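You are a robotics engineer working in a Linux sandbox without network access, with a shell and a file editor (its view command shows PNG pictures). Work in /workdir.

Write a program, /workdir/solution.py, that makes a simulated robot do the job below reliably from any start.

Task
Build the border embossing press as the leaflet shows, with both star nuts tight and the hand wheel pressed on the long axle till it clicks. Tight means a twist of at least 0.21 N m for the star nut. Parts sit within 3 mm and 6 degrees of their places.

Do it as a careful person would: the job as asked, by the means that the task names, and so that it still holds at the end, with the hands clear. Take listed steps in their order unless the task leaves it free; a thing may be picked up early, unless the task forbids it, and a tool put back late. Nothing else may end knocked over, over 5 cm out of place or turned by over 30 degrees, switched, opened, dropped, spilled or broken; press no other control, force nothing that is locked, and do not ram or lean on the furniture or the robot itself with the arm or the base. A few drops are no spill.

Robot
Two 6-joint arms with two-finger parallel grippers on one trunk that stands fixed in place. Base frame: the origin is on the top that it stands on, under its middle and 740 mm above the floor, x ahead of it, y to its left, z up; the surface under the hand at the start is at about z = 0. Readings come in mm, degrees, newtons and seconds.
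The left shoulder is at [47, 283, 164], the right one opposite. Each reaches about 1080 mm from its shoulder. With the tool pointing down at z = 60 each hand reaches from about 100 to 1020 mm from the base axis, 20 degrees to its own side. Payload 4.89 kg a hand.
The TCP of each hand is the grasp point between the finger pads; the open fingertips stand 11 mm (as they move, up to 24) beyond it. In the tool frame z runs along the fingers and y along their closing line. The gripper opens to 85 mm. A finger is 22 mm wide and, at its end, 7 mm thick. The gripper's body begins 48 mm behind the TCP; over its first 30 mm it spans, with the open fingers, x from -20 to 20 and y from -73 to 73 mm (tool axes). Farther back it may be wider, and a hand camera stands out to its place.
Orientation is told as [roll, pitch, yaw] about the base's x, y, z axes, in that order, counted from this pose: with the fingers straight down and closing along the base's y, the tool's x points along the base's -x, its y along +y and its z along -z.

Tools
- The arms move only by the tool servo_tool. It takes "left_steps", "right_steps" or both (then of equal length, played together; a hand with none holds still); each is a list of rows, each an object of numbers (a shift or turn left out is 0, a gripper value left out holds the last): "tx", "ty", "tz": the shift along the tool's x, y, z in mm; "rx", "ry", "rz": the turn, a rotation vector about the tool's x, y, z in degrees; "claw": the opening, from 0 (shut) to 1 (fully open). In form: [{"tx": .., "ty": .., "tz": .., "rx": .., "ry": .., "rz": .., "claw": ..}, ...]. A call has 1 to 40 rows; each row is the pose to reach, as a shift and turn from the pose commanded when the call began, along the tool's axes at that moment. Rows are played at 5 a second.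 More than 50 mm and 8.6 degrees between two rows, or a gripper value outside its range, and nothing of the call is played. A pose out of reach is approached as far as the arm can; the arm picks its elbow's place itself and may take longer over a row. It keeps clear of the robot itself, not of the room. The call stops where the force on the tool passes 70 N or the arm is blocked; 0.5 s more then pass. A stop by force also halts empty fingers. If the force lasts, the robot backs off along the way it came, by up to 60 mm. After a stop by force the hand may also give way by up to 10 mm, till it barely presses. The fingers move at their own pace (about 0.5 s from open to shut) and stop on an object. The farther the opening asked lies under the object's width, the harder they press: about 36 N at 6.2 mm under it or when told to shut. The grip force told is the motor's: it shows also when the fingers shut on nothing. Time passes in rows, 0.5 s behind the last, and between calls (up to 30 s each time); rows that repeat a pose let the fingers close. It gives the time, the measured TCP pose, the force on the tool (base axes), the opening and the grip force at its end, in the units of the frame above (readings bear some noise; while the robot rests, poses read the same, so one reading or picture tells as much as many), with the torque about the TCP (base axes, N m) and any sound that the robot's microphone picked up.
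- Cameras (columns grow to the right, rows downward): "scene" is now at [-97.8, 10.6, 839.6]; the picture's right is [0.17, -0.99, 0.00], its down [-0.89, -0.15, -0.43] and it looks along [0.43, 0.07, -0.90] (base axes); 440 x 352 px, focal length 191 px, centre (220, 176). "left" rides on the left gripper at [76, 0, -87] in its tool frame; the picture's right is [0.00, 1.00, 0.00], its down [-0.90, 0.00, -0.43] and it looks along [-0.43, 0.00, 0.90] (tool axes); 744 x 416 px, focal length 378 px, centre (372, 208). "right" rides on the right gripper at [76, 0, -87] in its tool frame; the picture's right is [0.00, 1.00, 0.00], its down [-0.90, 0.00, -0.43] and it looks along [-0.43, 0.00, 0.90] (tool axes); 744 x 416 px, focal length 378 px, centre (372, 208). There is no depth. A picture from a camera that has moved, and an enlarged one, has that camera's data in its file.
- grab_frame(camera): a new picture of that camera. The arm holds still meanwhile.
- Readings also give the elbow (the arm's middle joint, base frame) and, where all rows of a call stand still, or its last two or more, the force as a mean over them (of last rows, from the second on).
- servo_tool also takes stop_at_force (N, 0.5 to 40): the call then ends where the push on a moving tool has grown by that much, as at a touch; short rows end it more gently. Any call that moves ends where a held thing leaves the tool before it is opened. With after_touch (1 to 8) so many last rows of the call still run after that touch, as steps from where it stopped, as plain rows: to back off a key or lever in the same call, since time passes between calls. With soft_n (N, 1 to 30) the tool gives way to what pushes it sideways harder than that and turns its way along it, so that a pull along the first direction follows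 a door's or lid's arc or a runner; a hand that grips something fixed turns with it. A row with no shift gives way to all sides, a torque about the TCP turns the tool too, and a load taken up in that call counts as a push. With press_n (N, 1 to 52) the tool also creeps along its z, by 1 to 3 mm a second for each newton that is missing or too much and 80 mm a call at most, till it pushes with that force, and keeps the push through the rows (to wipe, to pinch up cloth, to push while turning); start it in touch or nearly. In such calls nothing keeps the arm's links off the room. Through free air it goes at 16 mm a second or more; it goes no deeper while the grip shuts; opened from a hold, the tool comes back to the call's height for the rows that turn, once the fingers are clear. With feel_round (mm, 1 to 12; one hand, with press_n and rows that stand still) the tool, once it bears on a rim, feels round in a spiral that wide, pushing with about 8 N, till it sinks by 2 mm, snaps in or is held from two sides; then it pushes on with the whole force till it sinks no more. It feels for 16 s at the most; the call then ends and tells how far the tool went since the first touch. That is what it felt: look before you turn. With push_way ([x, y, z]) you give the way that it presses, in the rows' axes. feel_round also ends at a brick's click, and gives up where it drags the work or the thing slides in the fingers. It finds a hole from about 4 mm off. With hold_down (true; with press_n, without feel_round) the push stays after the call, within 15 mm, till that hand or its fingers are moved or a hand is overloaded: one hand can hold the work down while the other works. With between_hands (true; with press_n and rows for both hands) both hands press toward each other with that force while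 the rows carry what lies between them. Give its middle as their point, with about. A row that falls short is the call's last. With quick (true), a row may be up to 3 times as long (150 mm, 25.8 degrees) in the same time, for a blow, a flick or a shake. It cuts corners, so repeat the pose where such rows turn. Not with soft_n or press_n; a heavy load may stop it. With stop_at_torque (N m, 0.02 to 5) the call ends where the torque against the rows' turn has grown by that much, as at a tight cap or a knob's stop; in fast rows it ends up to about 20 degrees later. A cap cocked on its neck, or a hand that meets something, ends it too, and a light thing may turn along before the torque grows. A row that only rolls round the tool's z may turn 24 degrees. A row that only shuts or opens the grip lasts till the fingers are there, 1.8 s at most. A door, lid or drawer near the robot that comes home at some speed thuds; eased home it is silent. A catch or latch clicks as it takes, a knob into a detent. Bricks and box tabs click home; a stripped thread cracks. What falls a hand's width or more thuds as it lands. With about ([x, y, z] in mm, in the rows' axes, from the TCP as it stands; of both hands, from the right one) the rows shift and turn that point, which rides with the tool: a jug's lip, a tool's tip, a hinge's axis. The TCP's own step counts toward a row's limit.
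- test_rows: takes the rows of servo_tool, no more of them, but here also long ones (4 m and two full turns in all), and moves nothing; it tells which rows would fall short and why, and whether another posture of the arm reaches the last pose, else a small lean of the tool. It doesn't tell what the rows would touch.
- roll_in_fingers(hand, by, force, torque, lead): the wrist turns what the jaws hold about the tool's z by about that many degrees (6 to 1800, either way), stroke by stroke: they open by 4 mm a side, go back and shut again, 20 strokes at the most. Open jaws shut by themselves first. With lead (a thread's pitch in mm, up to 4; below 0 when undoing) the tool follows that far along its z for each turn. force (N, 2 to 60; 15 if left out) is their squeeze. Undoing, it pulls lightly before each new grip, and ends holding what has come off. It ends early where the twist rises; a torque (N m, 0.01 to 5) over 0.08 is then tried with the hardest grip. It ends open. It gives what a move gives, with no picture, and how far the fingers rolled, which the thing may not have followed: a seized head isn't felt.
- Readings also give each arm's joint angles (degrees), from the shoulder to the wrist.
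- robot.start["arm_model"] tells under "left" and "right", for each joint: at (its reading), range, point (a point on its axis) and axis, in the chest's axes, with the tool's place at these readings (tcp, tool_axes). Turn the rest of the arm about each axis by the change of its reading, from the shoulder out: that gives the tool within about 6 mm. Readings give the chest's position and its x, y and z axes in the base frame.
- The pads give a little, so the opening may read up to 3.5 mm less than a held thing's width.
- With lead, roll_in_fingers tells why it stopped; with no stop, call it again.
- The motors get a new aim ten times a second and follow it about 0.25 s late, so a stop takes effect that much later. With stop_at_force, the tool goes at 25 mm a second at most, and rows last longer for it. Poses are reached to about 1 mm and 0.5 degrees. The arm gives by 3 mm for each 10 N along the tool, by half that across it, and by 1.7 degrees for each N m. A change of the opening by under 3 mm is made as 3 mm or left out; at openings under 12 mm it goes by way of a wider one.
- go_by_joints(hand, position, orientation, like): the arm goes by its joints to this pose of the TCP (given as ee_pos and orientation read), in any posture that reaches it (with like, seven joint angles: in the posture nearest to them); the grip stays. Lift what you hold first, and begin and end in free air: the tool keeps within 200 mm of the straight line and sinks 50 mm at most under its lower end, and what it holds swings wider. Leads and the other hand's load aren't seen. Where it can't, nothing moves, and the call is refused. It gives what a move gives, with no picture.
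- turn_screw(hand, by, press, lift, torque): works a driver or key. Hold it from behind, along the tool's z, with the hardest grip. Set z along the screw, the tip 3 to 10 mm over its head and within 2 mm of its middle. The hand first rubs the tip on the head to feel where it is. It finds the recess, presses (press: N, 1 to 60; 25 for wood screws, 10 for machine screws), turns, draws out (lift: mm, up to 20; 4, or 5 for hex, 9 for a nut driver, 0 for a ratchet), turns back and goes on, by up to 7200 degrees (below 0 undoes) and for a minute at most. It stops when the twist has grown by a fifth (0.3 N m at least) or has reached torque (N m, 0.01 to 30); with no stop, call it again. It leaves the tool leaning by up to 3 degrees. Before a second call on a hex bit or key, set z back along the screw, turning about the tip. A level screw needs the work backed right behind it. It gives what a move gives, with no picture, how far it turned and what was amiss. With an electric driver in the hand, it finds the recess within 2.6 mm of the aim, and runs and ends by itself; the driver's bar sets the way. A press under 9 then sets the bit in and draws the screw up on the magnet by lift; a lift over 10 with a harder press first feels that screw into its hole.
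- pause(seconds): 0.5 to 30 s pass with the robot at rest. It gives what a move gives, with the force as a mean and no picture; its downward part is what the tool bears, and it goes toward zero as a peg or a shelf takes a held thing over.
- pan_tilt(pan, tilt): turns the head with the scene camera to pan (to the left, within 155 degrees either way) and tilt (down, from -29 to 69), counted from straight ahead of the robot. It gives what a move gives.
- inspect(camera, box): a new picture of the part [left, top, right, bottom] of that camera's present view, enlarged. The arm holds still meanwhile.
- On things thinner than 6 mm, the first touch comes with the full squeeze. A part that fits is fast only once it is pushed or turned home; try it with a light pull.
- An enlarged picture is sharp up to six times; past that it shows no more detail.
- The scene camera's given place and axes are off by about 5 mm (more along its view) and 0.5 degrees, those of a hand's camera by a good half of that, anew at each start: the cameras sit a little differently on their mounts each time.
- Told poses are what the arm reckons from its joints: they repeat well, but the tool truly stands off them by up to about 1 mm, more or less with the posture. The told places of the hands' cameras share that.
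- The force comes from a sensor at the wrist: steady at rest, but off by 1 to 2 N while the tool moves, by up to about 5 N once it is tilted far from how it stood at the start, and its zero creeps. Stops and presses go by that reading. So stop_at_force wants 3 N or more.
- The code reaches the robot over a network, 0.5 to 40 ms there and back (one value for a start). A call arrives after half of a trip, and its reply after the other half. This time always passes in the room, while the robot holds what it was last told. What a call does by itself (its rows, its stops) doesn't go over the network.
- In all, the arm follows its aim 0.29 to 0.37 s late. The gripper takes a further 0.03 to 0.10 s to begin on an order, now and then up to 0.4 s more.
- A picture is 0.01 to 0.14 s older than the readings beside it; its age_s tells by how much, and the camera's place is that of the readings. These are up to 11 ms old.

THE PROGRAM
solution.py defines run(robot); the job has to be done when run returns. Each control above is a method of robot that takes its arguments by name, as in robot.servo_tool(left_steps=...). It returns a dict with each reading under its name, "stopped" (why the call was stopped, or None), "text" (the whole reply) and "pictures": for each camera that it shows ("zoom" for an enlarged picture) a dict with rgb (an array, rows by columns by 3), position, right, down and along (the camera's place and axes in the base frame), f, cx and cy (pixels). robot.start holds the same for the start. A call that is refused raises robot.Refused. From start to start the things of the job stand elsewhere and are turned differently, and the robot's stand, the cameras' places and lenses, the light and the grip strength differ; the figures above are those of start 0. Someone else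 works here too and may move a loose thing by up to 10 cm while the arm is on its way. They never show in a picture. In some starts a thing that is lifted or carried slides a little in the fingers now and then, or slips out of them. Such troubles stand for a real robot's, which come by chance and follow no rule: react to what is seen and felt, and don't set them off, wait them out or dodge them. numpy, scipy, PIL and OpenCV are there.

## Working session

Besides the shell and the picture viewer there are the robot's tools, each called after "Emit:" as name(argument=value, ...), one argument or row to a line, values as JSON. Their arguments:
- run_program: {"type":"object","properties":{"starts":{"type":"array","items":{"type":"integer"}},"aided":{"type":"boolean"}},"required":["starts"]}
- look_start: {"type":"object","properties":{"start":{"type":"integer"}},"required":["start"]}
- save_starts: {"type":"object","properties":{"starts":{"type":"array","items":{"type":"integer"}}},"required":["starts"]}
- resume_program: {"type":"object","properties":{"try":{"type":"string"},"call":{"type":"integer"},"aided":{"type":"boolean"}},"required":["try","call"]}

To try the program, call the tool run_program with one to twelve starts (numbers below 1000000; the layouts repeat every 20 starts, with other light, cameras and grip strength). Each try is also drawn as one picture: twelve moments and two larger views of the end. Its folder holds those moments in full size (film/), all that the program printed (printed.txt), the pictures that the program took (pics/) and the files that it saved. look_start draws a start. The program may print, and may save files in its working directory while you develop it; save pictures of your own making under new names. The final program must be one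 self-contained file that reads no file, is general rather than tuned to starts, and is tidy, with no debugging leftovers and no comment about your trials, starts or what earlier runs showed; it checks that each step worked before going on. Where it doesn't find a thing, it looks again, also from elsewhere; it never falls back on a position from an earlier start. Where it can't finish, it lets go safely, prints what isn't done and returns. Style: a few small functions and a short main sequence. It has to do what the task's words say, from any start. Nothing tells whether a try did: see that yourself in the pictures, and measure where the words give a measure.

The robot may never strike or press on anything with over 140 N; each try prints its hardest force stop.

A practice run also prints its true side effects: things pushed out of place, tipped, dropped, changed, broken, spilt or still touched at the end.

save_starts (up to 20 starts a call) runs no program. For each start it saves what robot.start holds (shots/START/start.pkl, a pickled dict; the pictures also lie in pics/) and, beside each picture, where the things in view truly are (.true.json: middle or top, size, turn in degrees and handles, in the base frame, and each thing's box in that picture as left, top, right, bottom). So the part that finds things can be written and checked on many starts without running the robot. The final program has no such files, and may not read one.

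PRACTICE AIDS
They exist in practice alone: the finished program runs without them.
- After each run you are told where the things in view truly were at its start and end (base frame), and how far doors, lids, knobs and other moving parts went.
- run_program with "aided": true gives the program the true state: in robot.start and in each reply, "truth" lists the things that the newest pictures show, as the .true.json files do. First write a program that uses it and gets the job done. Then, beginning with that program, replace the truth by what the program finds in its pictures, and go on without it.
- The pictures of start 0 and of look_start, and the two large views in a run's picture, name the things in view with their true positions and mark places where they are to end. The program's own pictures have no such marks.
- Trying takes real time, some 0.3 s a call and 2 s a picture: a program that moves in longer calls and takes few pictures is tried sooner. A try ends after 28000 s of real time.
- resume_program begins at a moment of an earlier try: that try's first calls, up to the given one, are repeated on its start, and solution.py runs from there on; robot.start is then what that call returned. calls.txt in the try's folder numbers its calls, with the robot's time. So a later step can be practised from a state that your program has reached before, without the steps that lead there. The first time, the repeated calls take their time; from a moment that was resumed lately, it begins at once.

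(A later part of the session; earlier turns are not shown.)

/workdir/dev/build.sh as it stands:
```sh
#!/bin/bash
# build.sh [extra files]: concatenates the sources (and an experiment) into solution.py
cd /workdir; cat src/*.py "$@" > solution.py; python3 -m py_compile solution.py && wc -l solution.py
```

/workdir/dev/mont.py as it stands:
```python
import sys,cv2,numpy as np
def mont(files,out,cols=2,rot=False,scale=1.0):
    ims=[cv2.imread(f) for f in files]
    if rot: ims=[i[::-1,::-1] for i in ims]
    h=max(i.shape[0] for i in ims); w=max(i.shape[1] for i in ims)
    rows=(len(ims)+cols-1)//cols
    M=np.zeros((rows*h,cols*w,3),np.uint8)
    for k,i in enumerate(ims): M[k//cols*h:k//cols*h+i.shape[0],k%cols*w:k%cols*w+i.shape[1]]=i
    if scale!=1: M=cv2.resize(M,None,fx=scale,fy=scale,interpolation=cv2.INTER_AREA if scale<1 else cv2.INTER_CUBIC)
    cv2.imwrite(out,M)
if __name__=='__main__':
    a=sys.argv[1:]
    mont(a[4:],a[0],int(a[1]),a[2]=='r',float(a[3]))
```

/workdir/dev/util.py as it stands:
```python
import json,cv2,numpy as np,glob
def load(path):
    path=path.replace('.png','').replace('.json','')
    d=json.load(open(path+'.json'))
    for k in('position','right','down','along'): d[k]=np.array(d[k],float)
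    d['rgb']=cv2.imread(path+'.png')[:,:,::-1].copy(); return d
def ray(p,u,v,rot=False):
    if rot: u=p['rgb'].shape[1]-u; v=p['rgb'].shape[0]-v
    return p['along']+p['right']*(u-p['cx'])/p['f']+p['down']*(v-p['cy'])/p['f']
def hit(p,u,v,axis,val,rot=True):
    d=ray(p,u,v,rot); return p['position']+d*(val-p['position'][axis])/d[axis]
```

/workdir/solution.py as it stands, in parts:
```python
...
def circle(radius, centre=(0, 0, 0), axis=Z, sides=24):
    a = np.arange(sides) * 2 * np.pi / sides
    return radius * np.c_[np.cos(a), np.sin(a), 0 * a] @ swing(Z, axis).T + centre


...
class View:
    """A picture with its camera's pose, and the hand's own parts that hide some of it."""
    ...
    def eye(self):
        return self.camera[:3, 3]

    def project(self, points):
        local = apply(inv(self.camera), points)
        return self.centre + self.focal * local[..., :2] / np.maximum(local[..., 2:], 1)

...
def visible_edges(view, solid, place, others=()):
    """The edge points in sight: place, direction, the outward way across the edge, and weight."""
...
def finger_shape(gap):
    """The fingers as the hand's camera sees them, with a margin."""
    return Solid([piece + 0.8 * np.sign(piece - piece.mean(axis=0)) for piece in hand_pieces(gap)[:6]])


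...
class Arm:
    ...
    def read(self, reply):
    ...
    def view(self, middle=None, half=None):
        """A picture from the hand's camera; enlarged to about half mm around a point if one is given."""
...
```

Emit:
run_program(
  starts=[1,2,3,5,6,7,9,11,14,15,16,17],
  aided=true,
)

```text
start 1: the program ran to its end; ended at 85 s after 59 calls; force stops 0; side effects: none; picture: runs/007_start1/film.png
truly, at the start (base frame, mm): white block middle [206.0, 149.0, 24.0], turned -37.0 degrees; white block middle [238.0, -125.0, 24.0], turned -40.0 degrees; black block middle [161.0, 231.0, 19.0], turned -83.0 degrees; rubber roller middle [440.0, 206.0, 24.0], turned 180.0 degrees; pattern roller middle [370.0, 215.0, 24.0], turned -180.0 degrees; top plate middle [440.0, -225.0, 21.0], turned -90.0 degrees; feed tray middle [360.0, -371.0, 34.0], turned 143.0 degrees; feed tray middle [436.0, 380.0, 34.0], turned 146.0 degrees; hand wheel middle [251.0, -344.0, 32.0], turned -141.0 degrees; press leaflet middle [633.0, -15.0, 133.0], turned -90.0 degrees; press frame middle [355.0, 0.0, 70.0], turned -90.0 degrees; teal ribbon reel middle [670.0, -500.0, 10.0], turned 90.0 degrees; blue project board middle [335.0, 0.0, 9.0], turned -90.0 degrees; gold ribbon reel middle [646.0, -604.0, 30.0], turned 90.0 degrees
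truly, at the end (base frame, mm): brass block middle [290.0, 135.0, 17.0], turned -93.0 degrees; brass block middle [290.0, -135.0, 17.0], turned -87.0 degrees; white block middle [206.0, 149.0, 24.0], turned -37.0 degrees; white block middle [238.0, -125.0, 24.0], turned -40.0 degrees; black block middle [161.0, 231.0, 19.0], turned -83.0 degrees; black block middle [179.0, -450.0, 13.0], turned 0.0 degrees; rubber roller middle [440.0, 206.0, 24.0], turned 180.0 degrees; pattern roller middle [370.0, 215.0, 24.0], turned -180.0 degrees; top plate middle [440.0, -225.0, 21.0], turned -90.0 degrees; feed tray middle [360.0, -371.0, 34.0], turned 143.0 degrees; feed tray middle [436.0, 380.0, 34.0], turned 146.0 degrees; star nut middle [370.0, -152.0, 17.0], turned -14.0 degrees; star nut middle [365.0, -268.0, 17.0], turned -95.0 degrees; napkin middle [380.0, 561.0, 27.0], its own corners [[279.0, 667.0, 45.0], [317.0, 530.0, 0.0], [472.0, 466.0, 8.0], [531.0, 547.0, 15.0]], 23% lying open; gold ribbon reel middle [646.0, -604.0, 30.0], turned 90.0 degrees; teal ribbon reel middle [670.0, -500.0, 10.0], turned 90.0 degrees

start 2: the program ran to its end; ended at 77 s after 51 calls; force stops 0; side effects: none; picture: runs/007_start2/film.png
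truly, at the start (base frame, mm): brass block middle [522.0, 346.0, 11.0], turned 28.0 degrees; brass block middle [448.0, -277.0, 17.0], turned 7.0 degrees; white block middle [193.0, 227.0, 24.0], turned -49.0 degrees; white block middle [198.0, -68.0, 24.0], turned 49.0 degrees; black block middle [265.0, 261.0, 22.0], turned -17.0 degrees; black block middle [195.0, -169.0, 22.0], turned 53.0 degrees; rubber roller middle [440.0, 256.0, 24.0], turned 180.0 degrees; pattern roller middle [370.0, 265.0, 24.0], turned -180.0 degrees; top plate middle [440.0, -175.0, 21.0], turned -90.0 degrees; feed tray middle [356.0, -336.0, 34.0], turned -70.0 degrees; feed tray middle [331.0, 420.0, 34.0], turned 10.0 degrees; hand wheel middle [251.0, -294.0, 32.0], turned -141.0 degrees; star nut middle [343.0, -198.0, 17.0], turned 89.0 degrees; press leaflet middle [621.0, 71.0, 133.0], turned -91.0 degrees; teal ribbon reel middle [670.0, -450.0, 10.0], turned 90.0 degrees; gold ribbon reel middle [646.0, -554.0, 30.0], turned 90.0 degrees
truly, at the end (base frame, mm): brass block middle [522.0, 346.0, 11.0], turned 28.0 degrees; brass block middle [448.0, -277.0, 17.0], turned 7.0 degrees; white block middle [193.0, 227.0, 24.0], turned -49.0 degrees; white block middle [198.0, -68.0, 24.0], turned 49.0 degrees; black block middle [265.0, 261.0, 22.0], turned -17.0 degrees; black block middle [195.0, -169.0, 22.0], turned 53.0 degrees; rubber roller middle [440.0, 256.0, 24.0], turned 180.0 degrees; pattern roller middle [370.0, 265.0, 24.0], turned -180.0 degrees; top plate middle [440.0, -175.0, 21.0], turned -90.0 degrees; feed tray middle [356.0, -336.0, 34.0], turned -70.0 degrees; feed tray middle [331.0, 420.0, 34.0], turned 10.0 degrees; hand wheel middle [251.0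, -294.0, 32.0], turned -141.0 degrees; star nut middle [425.0, -66.0, 17.0], turned 100.0 degrees; star nut middle [343.0, -198.0, 17.0], turned 89.0 degrees; napkin middle [381.0, 611.0, 27.0], its own corners [[279.0, 717.0, 45.0], [317.0, 580.0, 0.0], [472.0, 515.0, 8.0], [531.0, 596.0, 15.0]], 23% lying open; gold ribbon reel middle [646.0, -554.0, 30.0], turned 90.0 degrees

start 3: the program ran to its end; ended at 77 s after 52 calls; force stops 0; side effects: none; picture: runs/007_start3/film.png
truly, at the start (base frame, mm): brass block middle [371.0, 363.0, 17.0], turned 33.0 degrees; brass block middle [394.0, -184.0, 17.0], turned 138.0 degrees; white block middle [302.0, 269.0, 24.0], turned -18.0 degrees; white block middle [237.0, -21.0, 24.0], turned 99.0 degrees; black block middle [282.0, -300.0, 19.0], turned -34.0 degrees; rubber roller middle [490.0, 306.0, 24.0], turned 180.0 degrees; pattern roller middle [420.0, 315.0, 24.0], turned -180.0 degrees; top plate middle [490.0, -125.0, 21.0], turned -90.0 degrees; feed tray middle [445.0, -245.0, 34.0], turned -90.0 degrees; feed tray middle [477.0, 444.0, 34.0], turned -132.0 degrees; hand wheel middle [301.0, -244.0, 32.0], turned -141.0 degrees; star nut middle [377.0, -53.0, 17.0], turned 37.0 degrees; star nut middle [379.0, -249.0, 17.0], turned 50.0 degrees; napkin middle [431.0, 661.0, 27.0], its own corners [[329.0, 767.0, 45.0], [367.0, 630.0, 0.0], [522.0, 565.0, 8.0], [581.0, 646.0, 15.0]], 23% lying open; press leaflet middle [674.0, 98.0, 133.0], turned -88.0 degrees; patterned paper pad middle [665.0, 740.0, 5.0], turned -83.0 degrees
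truly, at the end (base frame, mm): brass block middle [371.0, 363.0, 17.0], turned 33.0 degrees; brass block middle [394.0, -184.0, 17.0], turned 138.0 degrees; white block middle [302.0, 269.0, 24.0], turned -18.0 degrees; white block middle [237.0, -21.0, 24.0], turned 99.0 degrees; black block middle [237.0, 312.0, 22.0], turned -97.0 degrees; black block middle [282.0, -300.0, 19.0], turned -34.0 degrees; rubber roller middle [490.0, 306.0, 24.0], turned 180.0 degrees; pattern roller middle [420.0, 315.0, 24.0], turned -180.0 degrees; top plate middle [490.0, -125.0, 21.0], turned -90.0 degrees; feed tray middle [445.0, -245.0, 34.0], turned -90.0 degrees; feed tray middle [477.0, 444.0, 34.0], turned -132.0 degrees; hand wheel middle [301.0, -244.0, 32.0], turned -141.0 degrees; star nut middle [377.0, -53.0, 17.0], turned 37.0 degrees; star nut middle [379.0, -249.0, 17.0], turned 50.0 degrees; napkin middle [431.0, 661.0, 27.0], its own corners [[329.0, 767.0, 45.0], [367.0, 630.0, 0.0], [522.0, 565.0, 8.0], [581.0, 646.0, 15.0]], 23% lying open; gold ribbon reel middle [696.0, -504.0, 30.0], turned 90.0 degrees

start 5: the program ran to its end; ended at 87 s after 60 calls; force stops 0; side effects: none; picture: runs/007_start5/film.png
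truly, at the start (base frame, mm): brass block middle [524.0, 389.0, 17.0], turned 110.0 degrees; white block middle [216.0, 148.0, 20.0], turned 80.0 degrees; white block middle [232.0, -137.0, 24.0], turned 127.0 degrees; black block middle [298.0, 350.0, 22.0], turned 39.0 degrees; black block middle [206.0, -373.0, 11.0], turned -4.0 degrees; rubber roller middle [490.0, 206.0, 24.0], turned 180.0 degrees; pattern roller middle [420.0, 215.0, 24.0], turned -180.0 degrees; top plate middle [490.0, -225.0, 21.0], turned -90.0 degrees; feed tray middle [546.0, -360.0, 34.0], turned -179.0 degrees; feed tray middle [388.0, 333.0, 34.0], turned -23.0 degrees; hand wheel middle [301.0, -344.0, 32.0], turned -141.0 degrees; star nut middle [529.0, -62.0, 17.0], turned 28.0 degrees; press leaflet middle [665.0, -40.0, 133.0], turned -90.0 degrees; press frame middle [405.0, 0.0, 70.0], turned -90.0 degrees; blue project board middle [385.0, 0.0, 9.0], turned -90.0 degrees; napkin middle [431.0, 561.0, 27.0], its own corners [[329.0, 667.0, 45.0], [367.0, 530.0, 0.0], [522.0, 465.0, 8.0], [581.0, 546.0, 15.0]], 23% lying open
truly, at the end (base frame, mm): brass block middle [524.0, 389.0, 17.0], turned 110.0 degrees; brass block middle [358.0, -200.0, 17.0], turned -9.0 degrees; white block middle [216.0, 148.0, 20.0], turned 80.0 degrees; white block middle [232.0, -137.0, 24.0], turned 127.0 degrees; black block middle [298.0, 350.0, 22.0], turned 39.0 degrees; black block middle [206.0, -373.0, 11.0], turned -4.0 degrees; rubber roller middle [490.0, 206.0, 24.0], turned 180.0 degrees; pattern roller middle [420.0, 215.0, 24.0], turned -180.0 degrees; top plate middle [490.0, -225.0, 21.0], turned -90.0 degrees; feed tray middle [546.0, -360.0, 34.0], turned -179.0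 degrees; feed tray middle [388.0, 333.0, 34.0], turned -23.0 degrees; hand wheel middle [301.0, -344.0, 32.0], turned -141.0 degrees; star nut middle [529.0, -62.0, 17.0], turned 28.0 degrees; star nut middle [357.0, -308.0, 17.0], turned 146.0 degrees; napkin middle [431.0, 561.0, 27.0], its own corners [[329.0, 667.0, 45.0], [367.0, 530.0, 0.0], [522.0, 465.0, 8.0], [581.0, 546.0, 15.0]], 23% lying open; gold ribbon reel middle [696.0, -604.0, 30.0], turned 90.0 degrees

start 6: the program ran to its end; ended at 84 s after 56 calls; force stops 0; side effects: none; picture: runs/007_start6/film.png
truly, at the start (base frame, mm): brass block middle [345.0, 247.0, 17.0], turned 101.0 degrees; brass block middle [389.0, -198.0, 17.0], turned -20.0 degrees; white block middle [248.0, 215.0, 24.0], turned -106.0 degrees; white block middle [259.0, -62.0, 24.0], turned 76.0 degrees; black block middle [287.0, 339.0, 22.0], turned -126.0 degrees; black block middle [237.0, -399.0, 13.0], turned -140.0 degrees; rubber roller middle [490.0, 256.0, 24.0], turned 180.0 degrees; pattern roller middle [420.0, 265.0, 24.0], turned -180.0 degrees; top plate middle [490.0, -175.0, 21.0], turned -90.0 degrees; feed tray middle [399.0, -307.0, 34.0], turned -170.0 degrees; feed tray middle [495.0, 414.0, 34.0], turned 176.0 degrees; hand wheel middle [301.0, -294.0, 32.0], turned -141.0 degrees; star nut middle [528.0, -76.0, 17.0], turned 168.0 degrees; star nut middle [565.0, -217.0, 13.0], turned -108.0 degrees; press leaflet middle [672.0, 62.0, 133.0], turned -90.0 degrees; press frame middle [405.0, 50.0, 70.0], turned -90.0 degrees
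truly, at the end (base frame, mm): brass block middle [345.0, 247.0, 17.0], turned 101.0 degrees; brass block middle [389.0, -198.0, 17.0], turned -20.0 degrees; white block middle [248.0, 215.0, 24.0], turned -106.0 degrees; white block middle [259.0, -62.0, 24.0], turned 76.0 degrees; black block middle [287.0, 339.0, 22.0], turned -126.0 degrees; rubber roller middle [490.0, 256.0, 24.0], turned 180.0 degrees; pattern roller middle [420.0, 265.0, 24.0], turned -180.0 degrees; top plate middle [490.0, -175.0, 21.0], turned -90.0 degrees; feed tray middle [399.0, -307.0, 34.0], turned -170.0 degrees; feed tray middle [495.0, 414.0, 34.0], turned 176.0 degrees; hand wheel middle [301.0, -294.0, 32.0], turned -141.0 degrees; star nut middle [528.0, -76.0, 17.0], turned 168.0 degrees; star nut middle [565.0, -217.0, 13.0], turned -108.0 degrees; napkin middle [431.0, 611.0, 27.0], its own corners [[329.0, 717.0, 45.0], [367.0, 580.0, 0.0], [522.0, 515.0, 8.0], [581.0, 596.0, 15.0]], 23% lying open; gold ribbon reel middle [696.0, -554.0, 30.0], turned 90.0 degrees; pink ribbon reel middle [700.0, -550.0, 10.0], turned 90.0 degrees

start 7: the program ran to its end; ended at 92 s after 62 calls; force stops 0; side effects: none; picture: runs/007_start7/film.png
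truly, at the start (base frame, mm): brass block middle [324.0, -158.0, 17.0], turned 71.0 degrees; white block middle [219.0, 82.0, 24.0], turned 46.0 degrees; black block middle [188.0, -229.0, 13.0], turned 34.0 degrees; rubber roller middle [440.0, 406.0, 24.0], turned 180.0 degrees; pattern roller middle [370.0, 415.0, 24.0], turned -180.0 degrees; top plate middle [440.0, -25.0, 21.0], turned -90.0 degrees; feed tray middle [417.0, -182.0, 34.0], turned 95.0 degrees; feed tray middle [543.0, 521.0, 21.0], turned -79.0 degrees; hand wheel middle [251.0, -144.0, 32.0], turned -141.0 degrees; star nut middle [377.0, 87.0, 17.0], turned -157.0 degrees; star nut middle [328.0, -108.0, 17.0], turned 176.0 degrees; press leaflet middle [619.0, 154.0, 133.0], turned -89.0 degrees; napkin middle [381.0, 761.0, 27.0], its own corners [[279.0, 867.0, 45.0], [317.0, 730.0, 0.0], [472.0, 665.0, 8.0], [531.0, 746.0, 15.0]], 23% lying open; press frame middle [355.0, 200.0, 70.0], turned -90.0 degrees; blue project board middle [335.0, 200.0, 9.0], turned -90.0 degrees; teal ribbon reel middle [670.0, -300.0, 10.0], turned 90.0 degrees
truly, at the end (base frame, mm): brass block middle [290.0, 335.0, 17.0], turned -93.0 degrees; brass block middle [324.0, -158.0, 17.0], turned 71.0 degrees; white block middle [215.0, 391.0, 24.0], turned -58.0 degrees; white block middle [219.0, 82.0, 24.0], turned 46.0 degrees; black block middle [271.0, 532.0, 22.0], turned 24.0 degrees; black block middle [188.0, -229.0, 13.0], turned 34.0 degrees; rubber roller middle [440.0, 406.0, 24.0], turned 180.0 degrees; pattern roller middle [370.0, 415.0, 24.0], turned -180.0 degrees; top plate middle [440.0, -25.0, 21.0], turned -90.0 degrees; feed tray middle [417.0, -182.0, 34.0], turned 95.0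 degrees; feed tray middle [543.0, 521.0, 21.0], turned -79.0 degrees; hand wheel middle [251.0, -144.0, 32.0], turned -141.0 degrees; star nut middle [377.0, 87.0, 17.0], turned -157.0 degrees; star nut middle [328.0, -108.0, 17.0], turned 176.0 degrees; gold ribbon reel middle [646.0, -404.0, 30.0], turned 90.0 degrees; pink ribbon reel middle [650.0, -400.0, 10.0], turned 90.0 degrees

start 9: the program ran to its end; ended at 99 s after 63 calls; force stops 0; side effects: none; picture: runs/007_start9/film.png
truly, at the start (base frame, mm): brass block middle [538.0, 384.0, 17.0], turned -57.0 degrees; white block middle [232.0, 165.0, 24.0], turned -102.0 degrees; white block middle [181.0, -66.0, 15.0], turned -90.0 degrees; black block middle [320.0, 296.0, 22.0], turned 6.0 degrees; black block middle [230.0, -182.0, 22.0], turned -49.0 degrees; rubber roller middle [490.0, 256.0, 24.0], turned 180.0 degrees; pattern roller middle [420.0, 265.0, 24.0], turned -180.0 degrees; top plate middle [490.0, -175.0, 21.0], turned -90.0 degrees; feed tray middle [523.0, -379.0, 21.0], turned 40.0 degrees; feed tray middle [424.0, 457.0, 30.0], turned 52.0 degrees; hand wheel middle [301.0, -294.0, 32.0], turned -141.0 degrees; press leaflet middle [669.0, 68.0, 133.0], turned -91.0 degrees; teal ribbon reel middle [720.0, -450.0, 10.0], turned 90.0 degrees; press frame middle [405.0, 50.0, 70.0], turned -90.0 degrees
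truly, at the end (base frame, mm): brass block middle [538.0, 384.0, 17.0], turned -57.0 degrees; brass block middle [340.0, -85.0, 17.0], turned -87.0 degrees; white block middle [232.0, 165.0, 24.0], turned -102.0 degrees; white block middle [181.0, -66.0, 15.0], turned -90.0 degrees; black block middle [320.0, 296.0, 22.0], turned 6.0 degrees; black block middle [230.0, -182.0, 22.0], turned -49.0 degrees; rubber roller middle [490.0, 256.0, 24.0], turned 180.0 degrees; pattern roller middle [420.0, 265.0, 24.0], turned -180.0 degrees; top plate middle [490.0, -175.0, 21.0], turned -90.0 degrees; feed tray middle [523.0, -379.0, 21.0], turned 40.0 degrees; feed tray middle [424.0, 457.0, 30.0], turned 52.0 degrees; hand wheel middle [301.0, -294.0, 32.0], turned -141.0 degrees; star nut middle [392.0, -80.0, 17.0], turned -4.0 degrees; star nut middle [384.0, -230.0, 17.0], turned -166.0 degrees; napkin middle [431.0, 611.0, 27.0], its own corners [[329.0, 717.0, 45.0], [367.0, 580.0, 0.0], [522.0, 515.0, 8.0], [581.0, 596.0, 15.0]], 23% lying open; gold ribbon reel middle [696.0, -554.0, 30.0], turned 90.0 degrees

start 11: the program ran to its end; ended at 81 s after 56 calls; force stops 0; side effects: none; picture: runs/007_start11/film.png
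truly, at the start (base frame, mm): brass block middle [480.0, 429.0, 17.0], turned 163.0 degrees; brass block middle [340.0, -35.0, 17.0], turned -87.0 degrees; white block middle [336.0, 248.0, 24.0], turned 25.0 degrees; white block middle [268.0, -41.0, 24.0], turned 50.0 degrees; black block middle [279.0, 328.0, 22.0], turned 81.0 degrees; black block middle [176.0, -315.0, 13.0], turned -69.0 degrees; rubber roller middle [490.0, 306.0, 24.0], turned 180.0 degrees; pattern roller middle [420.0, 315.0, 24.0], turned -180.0 degrees; top plate middle [490.0, -125.0, 21.0], turned -90.0 degrees; feed tray middle [537.0, -270.0, 34.0], turned -95.0 degrees; feed tray middle [423.0, 545.0, 24.0], turned 97.0 degrees; hand wheel middle [301.0, -244.0, 32.0], turned -141.0 degrees; star nut middle [407.0, -90.0, 17.0], turned -90.0 degrees; star nut middle [357.0, -104.0, 17.0], turned -109.0 degrees; press leaflet middle [677.0, 139.0, 133.0], turned -90.0 degrees; press frame middle [405.0, 100.0, 70.0], turned -90.0 degrees
truly, at the end (base frame, mm): brass block middle [480.0, 429.0, 17.0], turned 163.0 degrees; brass block middle [340.0, -35.0, 17.0], turned -87.0 degrees; white block middle [336.0, 248.0, 24.0], turned 25.0 degrees; white block middle [268.0, -41.0, 24.0], turned 50.0 degrees; black block middle [279.0, 328.0, 22.0], turned 81.0 degrees; black block middle [176.0, -315.0, 13.0], turned -69.0 degrees; rubber roller middle [490.0, 306.0, 24.0], turned 180.0 degrees; pattern roller middle [420.0, 315.0, 24.0], turned -180.0 degrees; top plate middle [490.0, -125.0, 21.0], turned -90.0 degrees; feed tray middle [537.0, -270.0, 34.0], turned -95.0 degrees; feed tray middle [423.0, 545.0, 24.0], turned 97.0 degrees; hand wheel middle [301.0, -244.0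, 32.0], turned -141.0 degrees; star nut middle [407.0, -90.0, 17.0], turned -90.0 degrees; star nut middle [357.0, -104.0, 17.0], turned -109.0 degrees; napkin middle [431.0, 661.0, 27.0], its own corners [[329.0, 767.0, 45.0], [367.0, 630.0, 0.0], [522.0, 565.0, 8.0], [581.0, 646.0, 15.0]], 23% lying open; gold ribbon reel middle [696.0, -504.0, 30.0], turned 90.0 degrees

start 14: the program ran to its end; ended at 104 s after 73 calls; force stops 0; side effects: none; picture: runs/007_start14/film.png
truly, at the start (base frame, mm): brass block middle [350.0, -31.0, 17.0], turned -143.0 degrees; brass block middle [563.0, -153.0, 13.0], turned -128.0 degrees; white block middle [201.0, 259.0, 15.0], turned 155.0 degrees; white block middle [255.0, -47.0, 24.0], turned -134.0 degrees; black block middle [316.0, 405.0, 22.0], turned 112.0 degrees; black block middle [219.0, -345.0, 13.0], turned 105.0 degrees; rubber roller middle [490.0, 306.0, 24.0], turned 180.0 degrees; pattern roller middle [420.0, 315.0, 24.0], turned -180.0 degrees; top plate middle [490.0, -125.0, 21.0], turned -90.0 degrees; feed tray middle [449.0, -287.0, 34.0], turned -17.0 degrees; feed tray middle [535.0, 545.0, 24.0], turned -94.0 degrees; hand wheel middle [301.0, -244.0, 32.0], turned -141.0 degrees; star nut middle [361.0, -187.0, 17.0], turned -121.0 degrees; press leaflet middle [683.0, 96.0, 133.0], turned -90.0 degrees; teal ribbon reel middle [720.0, -400.0, 10.0], turned 90.0 degrees; press frame middle [405.0, 100.0, 70.0], turned -90.0 degrees
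truly, at the end (base frame, mm): brass block middle [350.0, -31.0, 17.0], turned -143.0 degrees; brass block middle [563.0, -153.0, 13.0], turned -128.0 degrees; white block middle [201.0, 259.0, 15.0], turned 155.0 degrees; white block middle [255.0, -47.0, 24.0], turned -134.0 degrees; black block middle [316.0, 405.0, 22.0], turned 112.0 degrees; rubber roller middle [490.0, 306.0, 24.0], turned 180.0 degrees; pattern roller middle [420.0, 315.0, 24.0], turned -180.0 degrees; top plate middle [490.0, -125.0, 21.0], turned -90.0 degrees; feed tray middle [449.0, -287.0, 34.0], turned -17.0 degrees; feed tray middle [535.0, 545.0, 24.0], turned -94.0 degrees; hand wheel middle [301.0, -244.0, 32.0], turned -141.0 degrees; star nut middle [418.0, -57.0, 17.0], turned -132.0 degrees; star nut middle [361.0, -187.0, 17.0], turned -121.0 degrees; napkin middle [431.0, 661.0, 27.0], its own corners [[329.0, 767.0, 45.0], [367.0, 629.0, 0.0], [520.0, 565.0, 0.0], [581.0, 646.0, 15.0]], 23% lying open; gold ribbon reel middle [696.0, -504.0, 30.0], turned 90.0 degrees; pink ribbon reel middle [700.0, -500.0, 10.0], turned 90.0 degrees

start 15: the program ran to its end; ended at 112 s after 73 calls; force stops 0; side effects: none; picture: runs/007_start15/film.png
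truly, at the start (base frame, mm): brass block middle [563.0, 393.0, 12.0], turned -11.0 degrees; brass block middle [364.0, -241.0, 17.0], turned -127.0 degrees; white block middle [338.0, 437.0, 24.0], turned -161.0 degrees; white block middle [208.0, -75.0, 20.0], turned -51.0 degrees; black block middle [246.0, 310.0, 22.0], turned -66.0 degrees; black block middle [283.0, -127.0, 22.0], turned 8.0 degrees; rubber roller middle [490.0, 306.0, 24.0], turned 180.0 degrees; pattern roller middle [420.0, 315.0, 24.0], turned -180.0 degrees; top plate middle [490.0, -125.0, 21.0], turned -90.0 degrees; feed tray middle [481.0, -345.0, 24.0], turned -84.0 degrees; feed tray middle [487.0, 450.0, 34.0], turned -176.0 degrees; hand wheel middle [301.0, -244.0, 32.0], turned -141.0 degrees; star nut middle [435.0, -90.0, 17.0], turned -94.0 degrees; star nut middle [567.0, -159.0, 13.0], turned -90.0 degrees; press leaflet middle [673.0, 95.0, 133.0], turned -91.0 degrees; press frame middle [405.0, 100.0, 70.0], turned -90.0 degrees
truly, at the end (base frame, mm): brass block middle [563.0, 393.0, 12.0], turned -11.0 degrees; brass block middle [364.0, -241.0, 17.0], turned -127.0 degrees; white block middle [338.0, 437.0, 24.0], turned -161.0 degrees; white block middle [208.0, -75.0, 20.0], turned -51.0 degrees; black block middle [246.0, 310.0, 22.0], turned -66.0 degrees; black block middle [283.0, -127.0, 22.0], turned 8.0 degrees; rubber roller middle [490.0, 306.0, 24.0], turned 180.0 degrees; pattern roller middle [420.0, 315.0, 24.0], turned -180.0 degrees; top plate middle [490.0, -125.0, 21.0], turned -90.0 degrees; feed tray middle [481.0, -345.0, 24.0], turned -84.0 degrees; feed tray middle [487.0, 450.0, 34.0], turned -176.0 degrees; hand wheel middle [301.0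, -244.0, 32.0], turned -141.0 degrees; star nut middle [435.0, -90.0, 17.0], turned -94.0 degrees; star nut middle [567.0, -159.0, 13.0], turned -90.0 degrees; napkin middle [431.0, 661.0, 27.0], its own corners [[329.0, 767.0, 45.0], [367.0, 630.0, 0.0], [522.0, 565.0, 8.0], [581.0, 646.0, 15.0]], 23% lying open; gold ribbon reel middle [696.0, -504.0, 30.0], turned 90.0 degrees

start 16: the program ran to its end; ended at 85 s after 57 calls; force stops 0; side effects: none; picture: runs/007_start16/film.png
truly, at the start (base frame, mm): brass block middle [501.0, 369.0, 17.0], turned 26.0 degrees; brass block middle [352.0, -192.0, 17.0], turned -2.0 degrees; white block middle [208.0, 207.0, 20.0], turned -121.0 degrees; white block middle [281.0, -124.0, 24.0], turned -23.0 degrees; black block middle [294.0, 339.0, 22.0], turned -172.0 degrees; black block middle [289.0, -201.0, 22.0], turned 37.0 degrees; rubber roller middle [490.0, 256.0, 24.0], turned 180.0 degrees; pattern roller middle [420.0, 265.0, 24.0], turned -180.0 degrees; top plate middle [490.0, -175.0, 21.0], turned -90.0 degrees; feed tray middle [525.0, -328.0, 34.0], turned -44.0 degrees; feed tray middle [545.0, 481.0, 21.0], turned -47.0 degrees; hand wheel middle [301.0, -294.0, 32.0], turned -141.0 degrees; press leaflet middle [675.0, 18.0, 133.0], turned -89.0 degrees; press frame middle [405.0, 50.0, 70.0], turned -90.0 degrees; blue project board middle [385.0, 50.0, 9.0], turned -90.0 degrees; teal ribbon reel middle [720.0, -450.0, 10.0], turned 90.0 degrees
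truly, at the end (base frame, mm): brass block middle [501.0, 369.0, 17.0], turned 26.0 degrees; brass block middle [352.0, -192.0, 17.0], turned -2.0 degrees; white block middle [208.0, 207.0, 20.0], turned -121.0 degrees; white block middle [281.0, -124.0, 24.0], turned -23.0 degrees; black block middle [294.0, 339.0, 22.0], turned -172.0 degrees; black block middle [289.0, -201.0, 22.0], turned 37.0 degrees; rubber roller middle [490.0, 256.0, 24.0], turned 180.0 degrees; pattern roller middle [420.0, 265.0, 24.0], turned -180.0 degrees; top plate middle [490.0, -175.0, 21.0], turned -90.0 degrees; feed tray middle [525.0, -328.0, 34.0], turned -44.0 degrees; feed tray middle [545.0, 481.0, 21.0], turned -47.0 degrees; hand wheel middle [301.0, -294.0, 32.0], turned -141.0 degrees; star nut middle [390.0, -61.0, 17.0], turned 47.0 degrees; star nut middle [396.0, -320.0, 17.0], turned 79.0 degrees; napkin middle [431.0, 611.0, 27.0], its own corners [[329.0, 717.0, 45.0], [367.0, 580.0, 0.0], [522.0, 515.0, 7.0], [581.0, 596.0, 15.0]], 23% lying open; gold ribbon reel middle [696.0, -554.0, 30.0], turned 90.0 degrees

start 17: the program ran to its end; ended at 97 s after 66 calls; force stops 0; side effects: none; picture: runs/007_start17/film.png
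truly, at the start (base frame, mm): brass block middle [483.0, -283.0, 17.0], turned 130.0 degrees; white block middle [288.0, 160.0, 24.0], turned -167.0 degrees; white block middle [197.0, -139.0, 11.0], turned 153.0 degrees; black block middle [241.0, 291.0, 22.0], turned 31.0 degrees; black block middle [196.0, -398.0, 13.0], turned -15.0 degrees; rubber roller middle [490.0, 256.0, 24.0], turned 180.0 degrees; pattern roller middle [420.0, 265.0, 24.0], turned -180.0 degrees; top plate middle [490.0, -175.0, 21.0], turned -90.0 degrees; feed tray middle [546.0, -306.0, 34.0], turned -4.0 degrees; hand wheel middle [301.0, -294.0, 32.0], turned -141.0 degrees; press leaflet middle [672.0, -13.0, 133.0], turned -93.0 degrees; press frame middle [405.0, 50.0, 70.0], turned -90.0 degrees; blue project board middle [385.0, 50.0, 9.0], turned -90.0 degrees; teal ribbon reel middle [720.0, -450.0, 10.0], turned 90.0 degrees; gold ribbon reel middle [696.0, -554.0, 30.0], turned 90.0 degrees
truly, at the end (base frame, mm): brass block middle [340.0, 185.0, 17.0], turned -93.0 degrees; brass block middle [483.0, -283.0, 17.0], turned 130.0 degrees; white block middle [288.0, 160.0, 24.0], turned -167.0 degrees; white block middle [197.0, -139.0, 11.0], turned 153.0 degrees; black block middle [241.0, 291.0, 22.0], turned 31.0 degrees; rubber roller middle [490.0, 256.0, 24.0], turned 180.0 degrees; pattern roller middle [420.0, 265.0, 24.0], turned -180.0 degrees; top plate middle [490.0, -175.0, 21.0], turned -90.0 degrees; feed tray middle [546.0, -306.0, 34.0], turned -4.0 degrees; feed tray middle [461.0, 485.0, 24.0], turned 93.0 degrees; hand wheel middle [301.0, -294.0, 32.0], turned -141.0 degrees; star nut middle [382.0, -166.0, 17.0], turned -123.0 degrees; star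 nut middle [376.0, -224.0, 17.0], turned -173.0 degrees; napkin middle [431.0, 611.0, 27.0], its own corners [[329.0, 717.0, 45.0], [367.0, 580.0, 0.0], [522.0, 515.0, 8.0], [581.0, 596.0, 15.0]], 23% lying open; gold ribbon reel middle [696.0, -554.0, 30.0], turned 90.0 degrees; pink ribbon reel middle [700.0, -550.0, 10.0], turned 90.0 degrees
```

```bash
cd /workdir
grep -h short runs/007_start*/printed.txt | sort | uniq -c | head -5
cat > dev/ds.py <<'E'
import sys,glob,pickle,time; sys.path.insert(0,'/workdir/dev')
for f in sorted(glob.glob('/workdir/src/*.py')): exec(compile(open(f).read(),f,'exec'))
def data(s): return pickle.load(open(glob.glob(f'/workdir/runs/00[78]_start{s}/data.pkl')[0],'rb'))
def mk(d,mounts=None): return View(d['pic'],mounts[d['side']] if mounts else np.eye(4),[(finger_shape(round(d['gap'])),d['tool'])])
def draw(view,things,others=(),col=(0,255,0),up=1,im=None):
    if im is None: im=cv2.resize(view.rgb[:,:,::-1].copy(),None,fx=up,fy=up)
    for s,p in things:
        for u,v in view.project(visible_edges(view,s,p,others)[0]): cv2.circle(im,(int(((u+.5)*up-.5)*16),int(((v+.5)*up-.5)*16)),12,col,-1,cv2.LINE_AA,4)
    return im
def grid(ims,cols,out='/workdir/view/a.png',scale=1):
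    ims=list(ims)+[ims[0]*0]*(-len(ims)%cols); M=np.vstack([np.hstack(ims[i:i+cols]) for i in range(0,len(ims),cols)])
    cv2.imwrite(out,cv2.resize(M,None,fx=scale,fy=scale,interpolation=cv2.INTER_AREA))
STARTS=[1,2,3,5,6,7,9,11,14,15,16,17]
E
python3 - <<'E'
exec(open('dev/ds.py').read())
ims=[]
for s in (11,5,17):
    d=data(s); ims+=[d['survey'][k]['pic']['rgb'][::-1,::-1,::-1] for k in (1,3)]
grid(ims,2)
ims=[]
for s in STARTS:
    for t,vs in data(s)['close']:
        print(s,t['name'],t['centre'],t['tilt'],len(vs),end=' | ')
        if vs: ims.append(vs[0]['pic']['rgb'][::-1,::-1,::-1][:,120:624])
grid(ims,7,'view/b.png',.42)
E
```

```text
1 black block [161.0, 231.0, 19.0] 22 2 | 1 black block [179.0, -450.0, 13.0] 0 2 | 2 brass block [522.0, 346.0, 11.0] 90 2 | 3 black block [282.0, -300.0, 19.0] 22 2 | 5 white block [216.0, 148.0, 20.0] 22 2 | 5 black block [206.0, -373.0, 11.0] 90 2 | 6 black block [237.0, -399.0, 13.0] 0 2 | 6 star nut [565.0, -217.0, 13.0] 90 2 | 7 feed tray [543.0, 521.0, 21.0] 64 2 | 7 black block [188.0, -229.0, 13.0] 0 2 | 9 feed tray [424.0, 457.0, 30.0] 17 2 | 9 feed tray [523.0, -379.0, 21.0] 64 2 | 9 white block [181.0, -66.0, 15.0] 0 2 | 11 feed tray [423.0, 545.0, 24.0] 74 2 | 11 black block [176.0, -315.0, 13.0] 0 2 | 14 white block [201.0, 259.0, 15.0] 0 2 | 14 feed tray [535.0, 545.0, 24.0] 73 2 | 14 black block [219.0, -345.0, 13.0] 0 2 | 14 brass block [563.0, -153.0, 13.0] 17 2 | 15 brass block [563.0, 393.0, 12.0] 28 2 | 15 feed tray [481.0, -345.0, 24.0] 74 2 | 15 star nut [567.0, -159.0, 13.0] 90 2 | 15 white block [208.0, -75.0, 20.0] 22 2 | 16 white block [208.0, 207.0, 20.0] 22 2 | 16 feed tray [545.0, 481.0, 21.0] 64 2 | 17 feed tray [461.0, 485.0, 24.0] 74 2 | 17 black block [196.0, -398.0, 13.0] 0 2 | 17 white block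 [197.0, -139.0, 11.0] 90 2 | 
```

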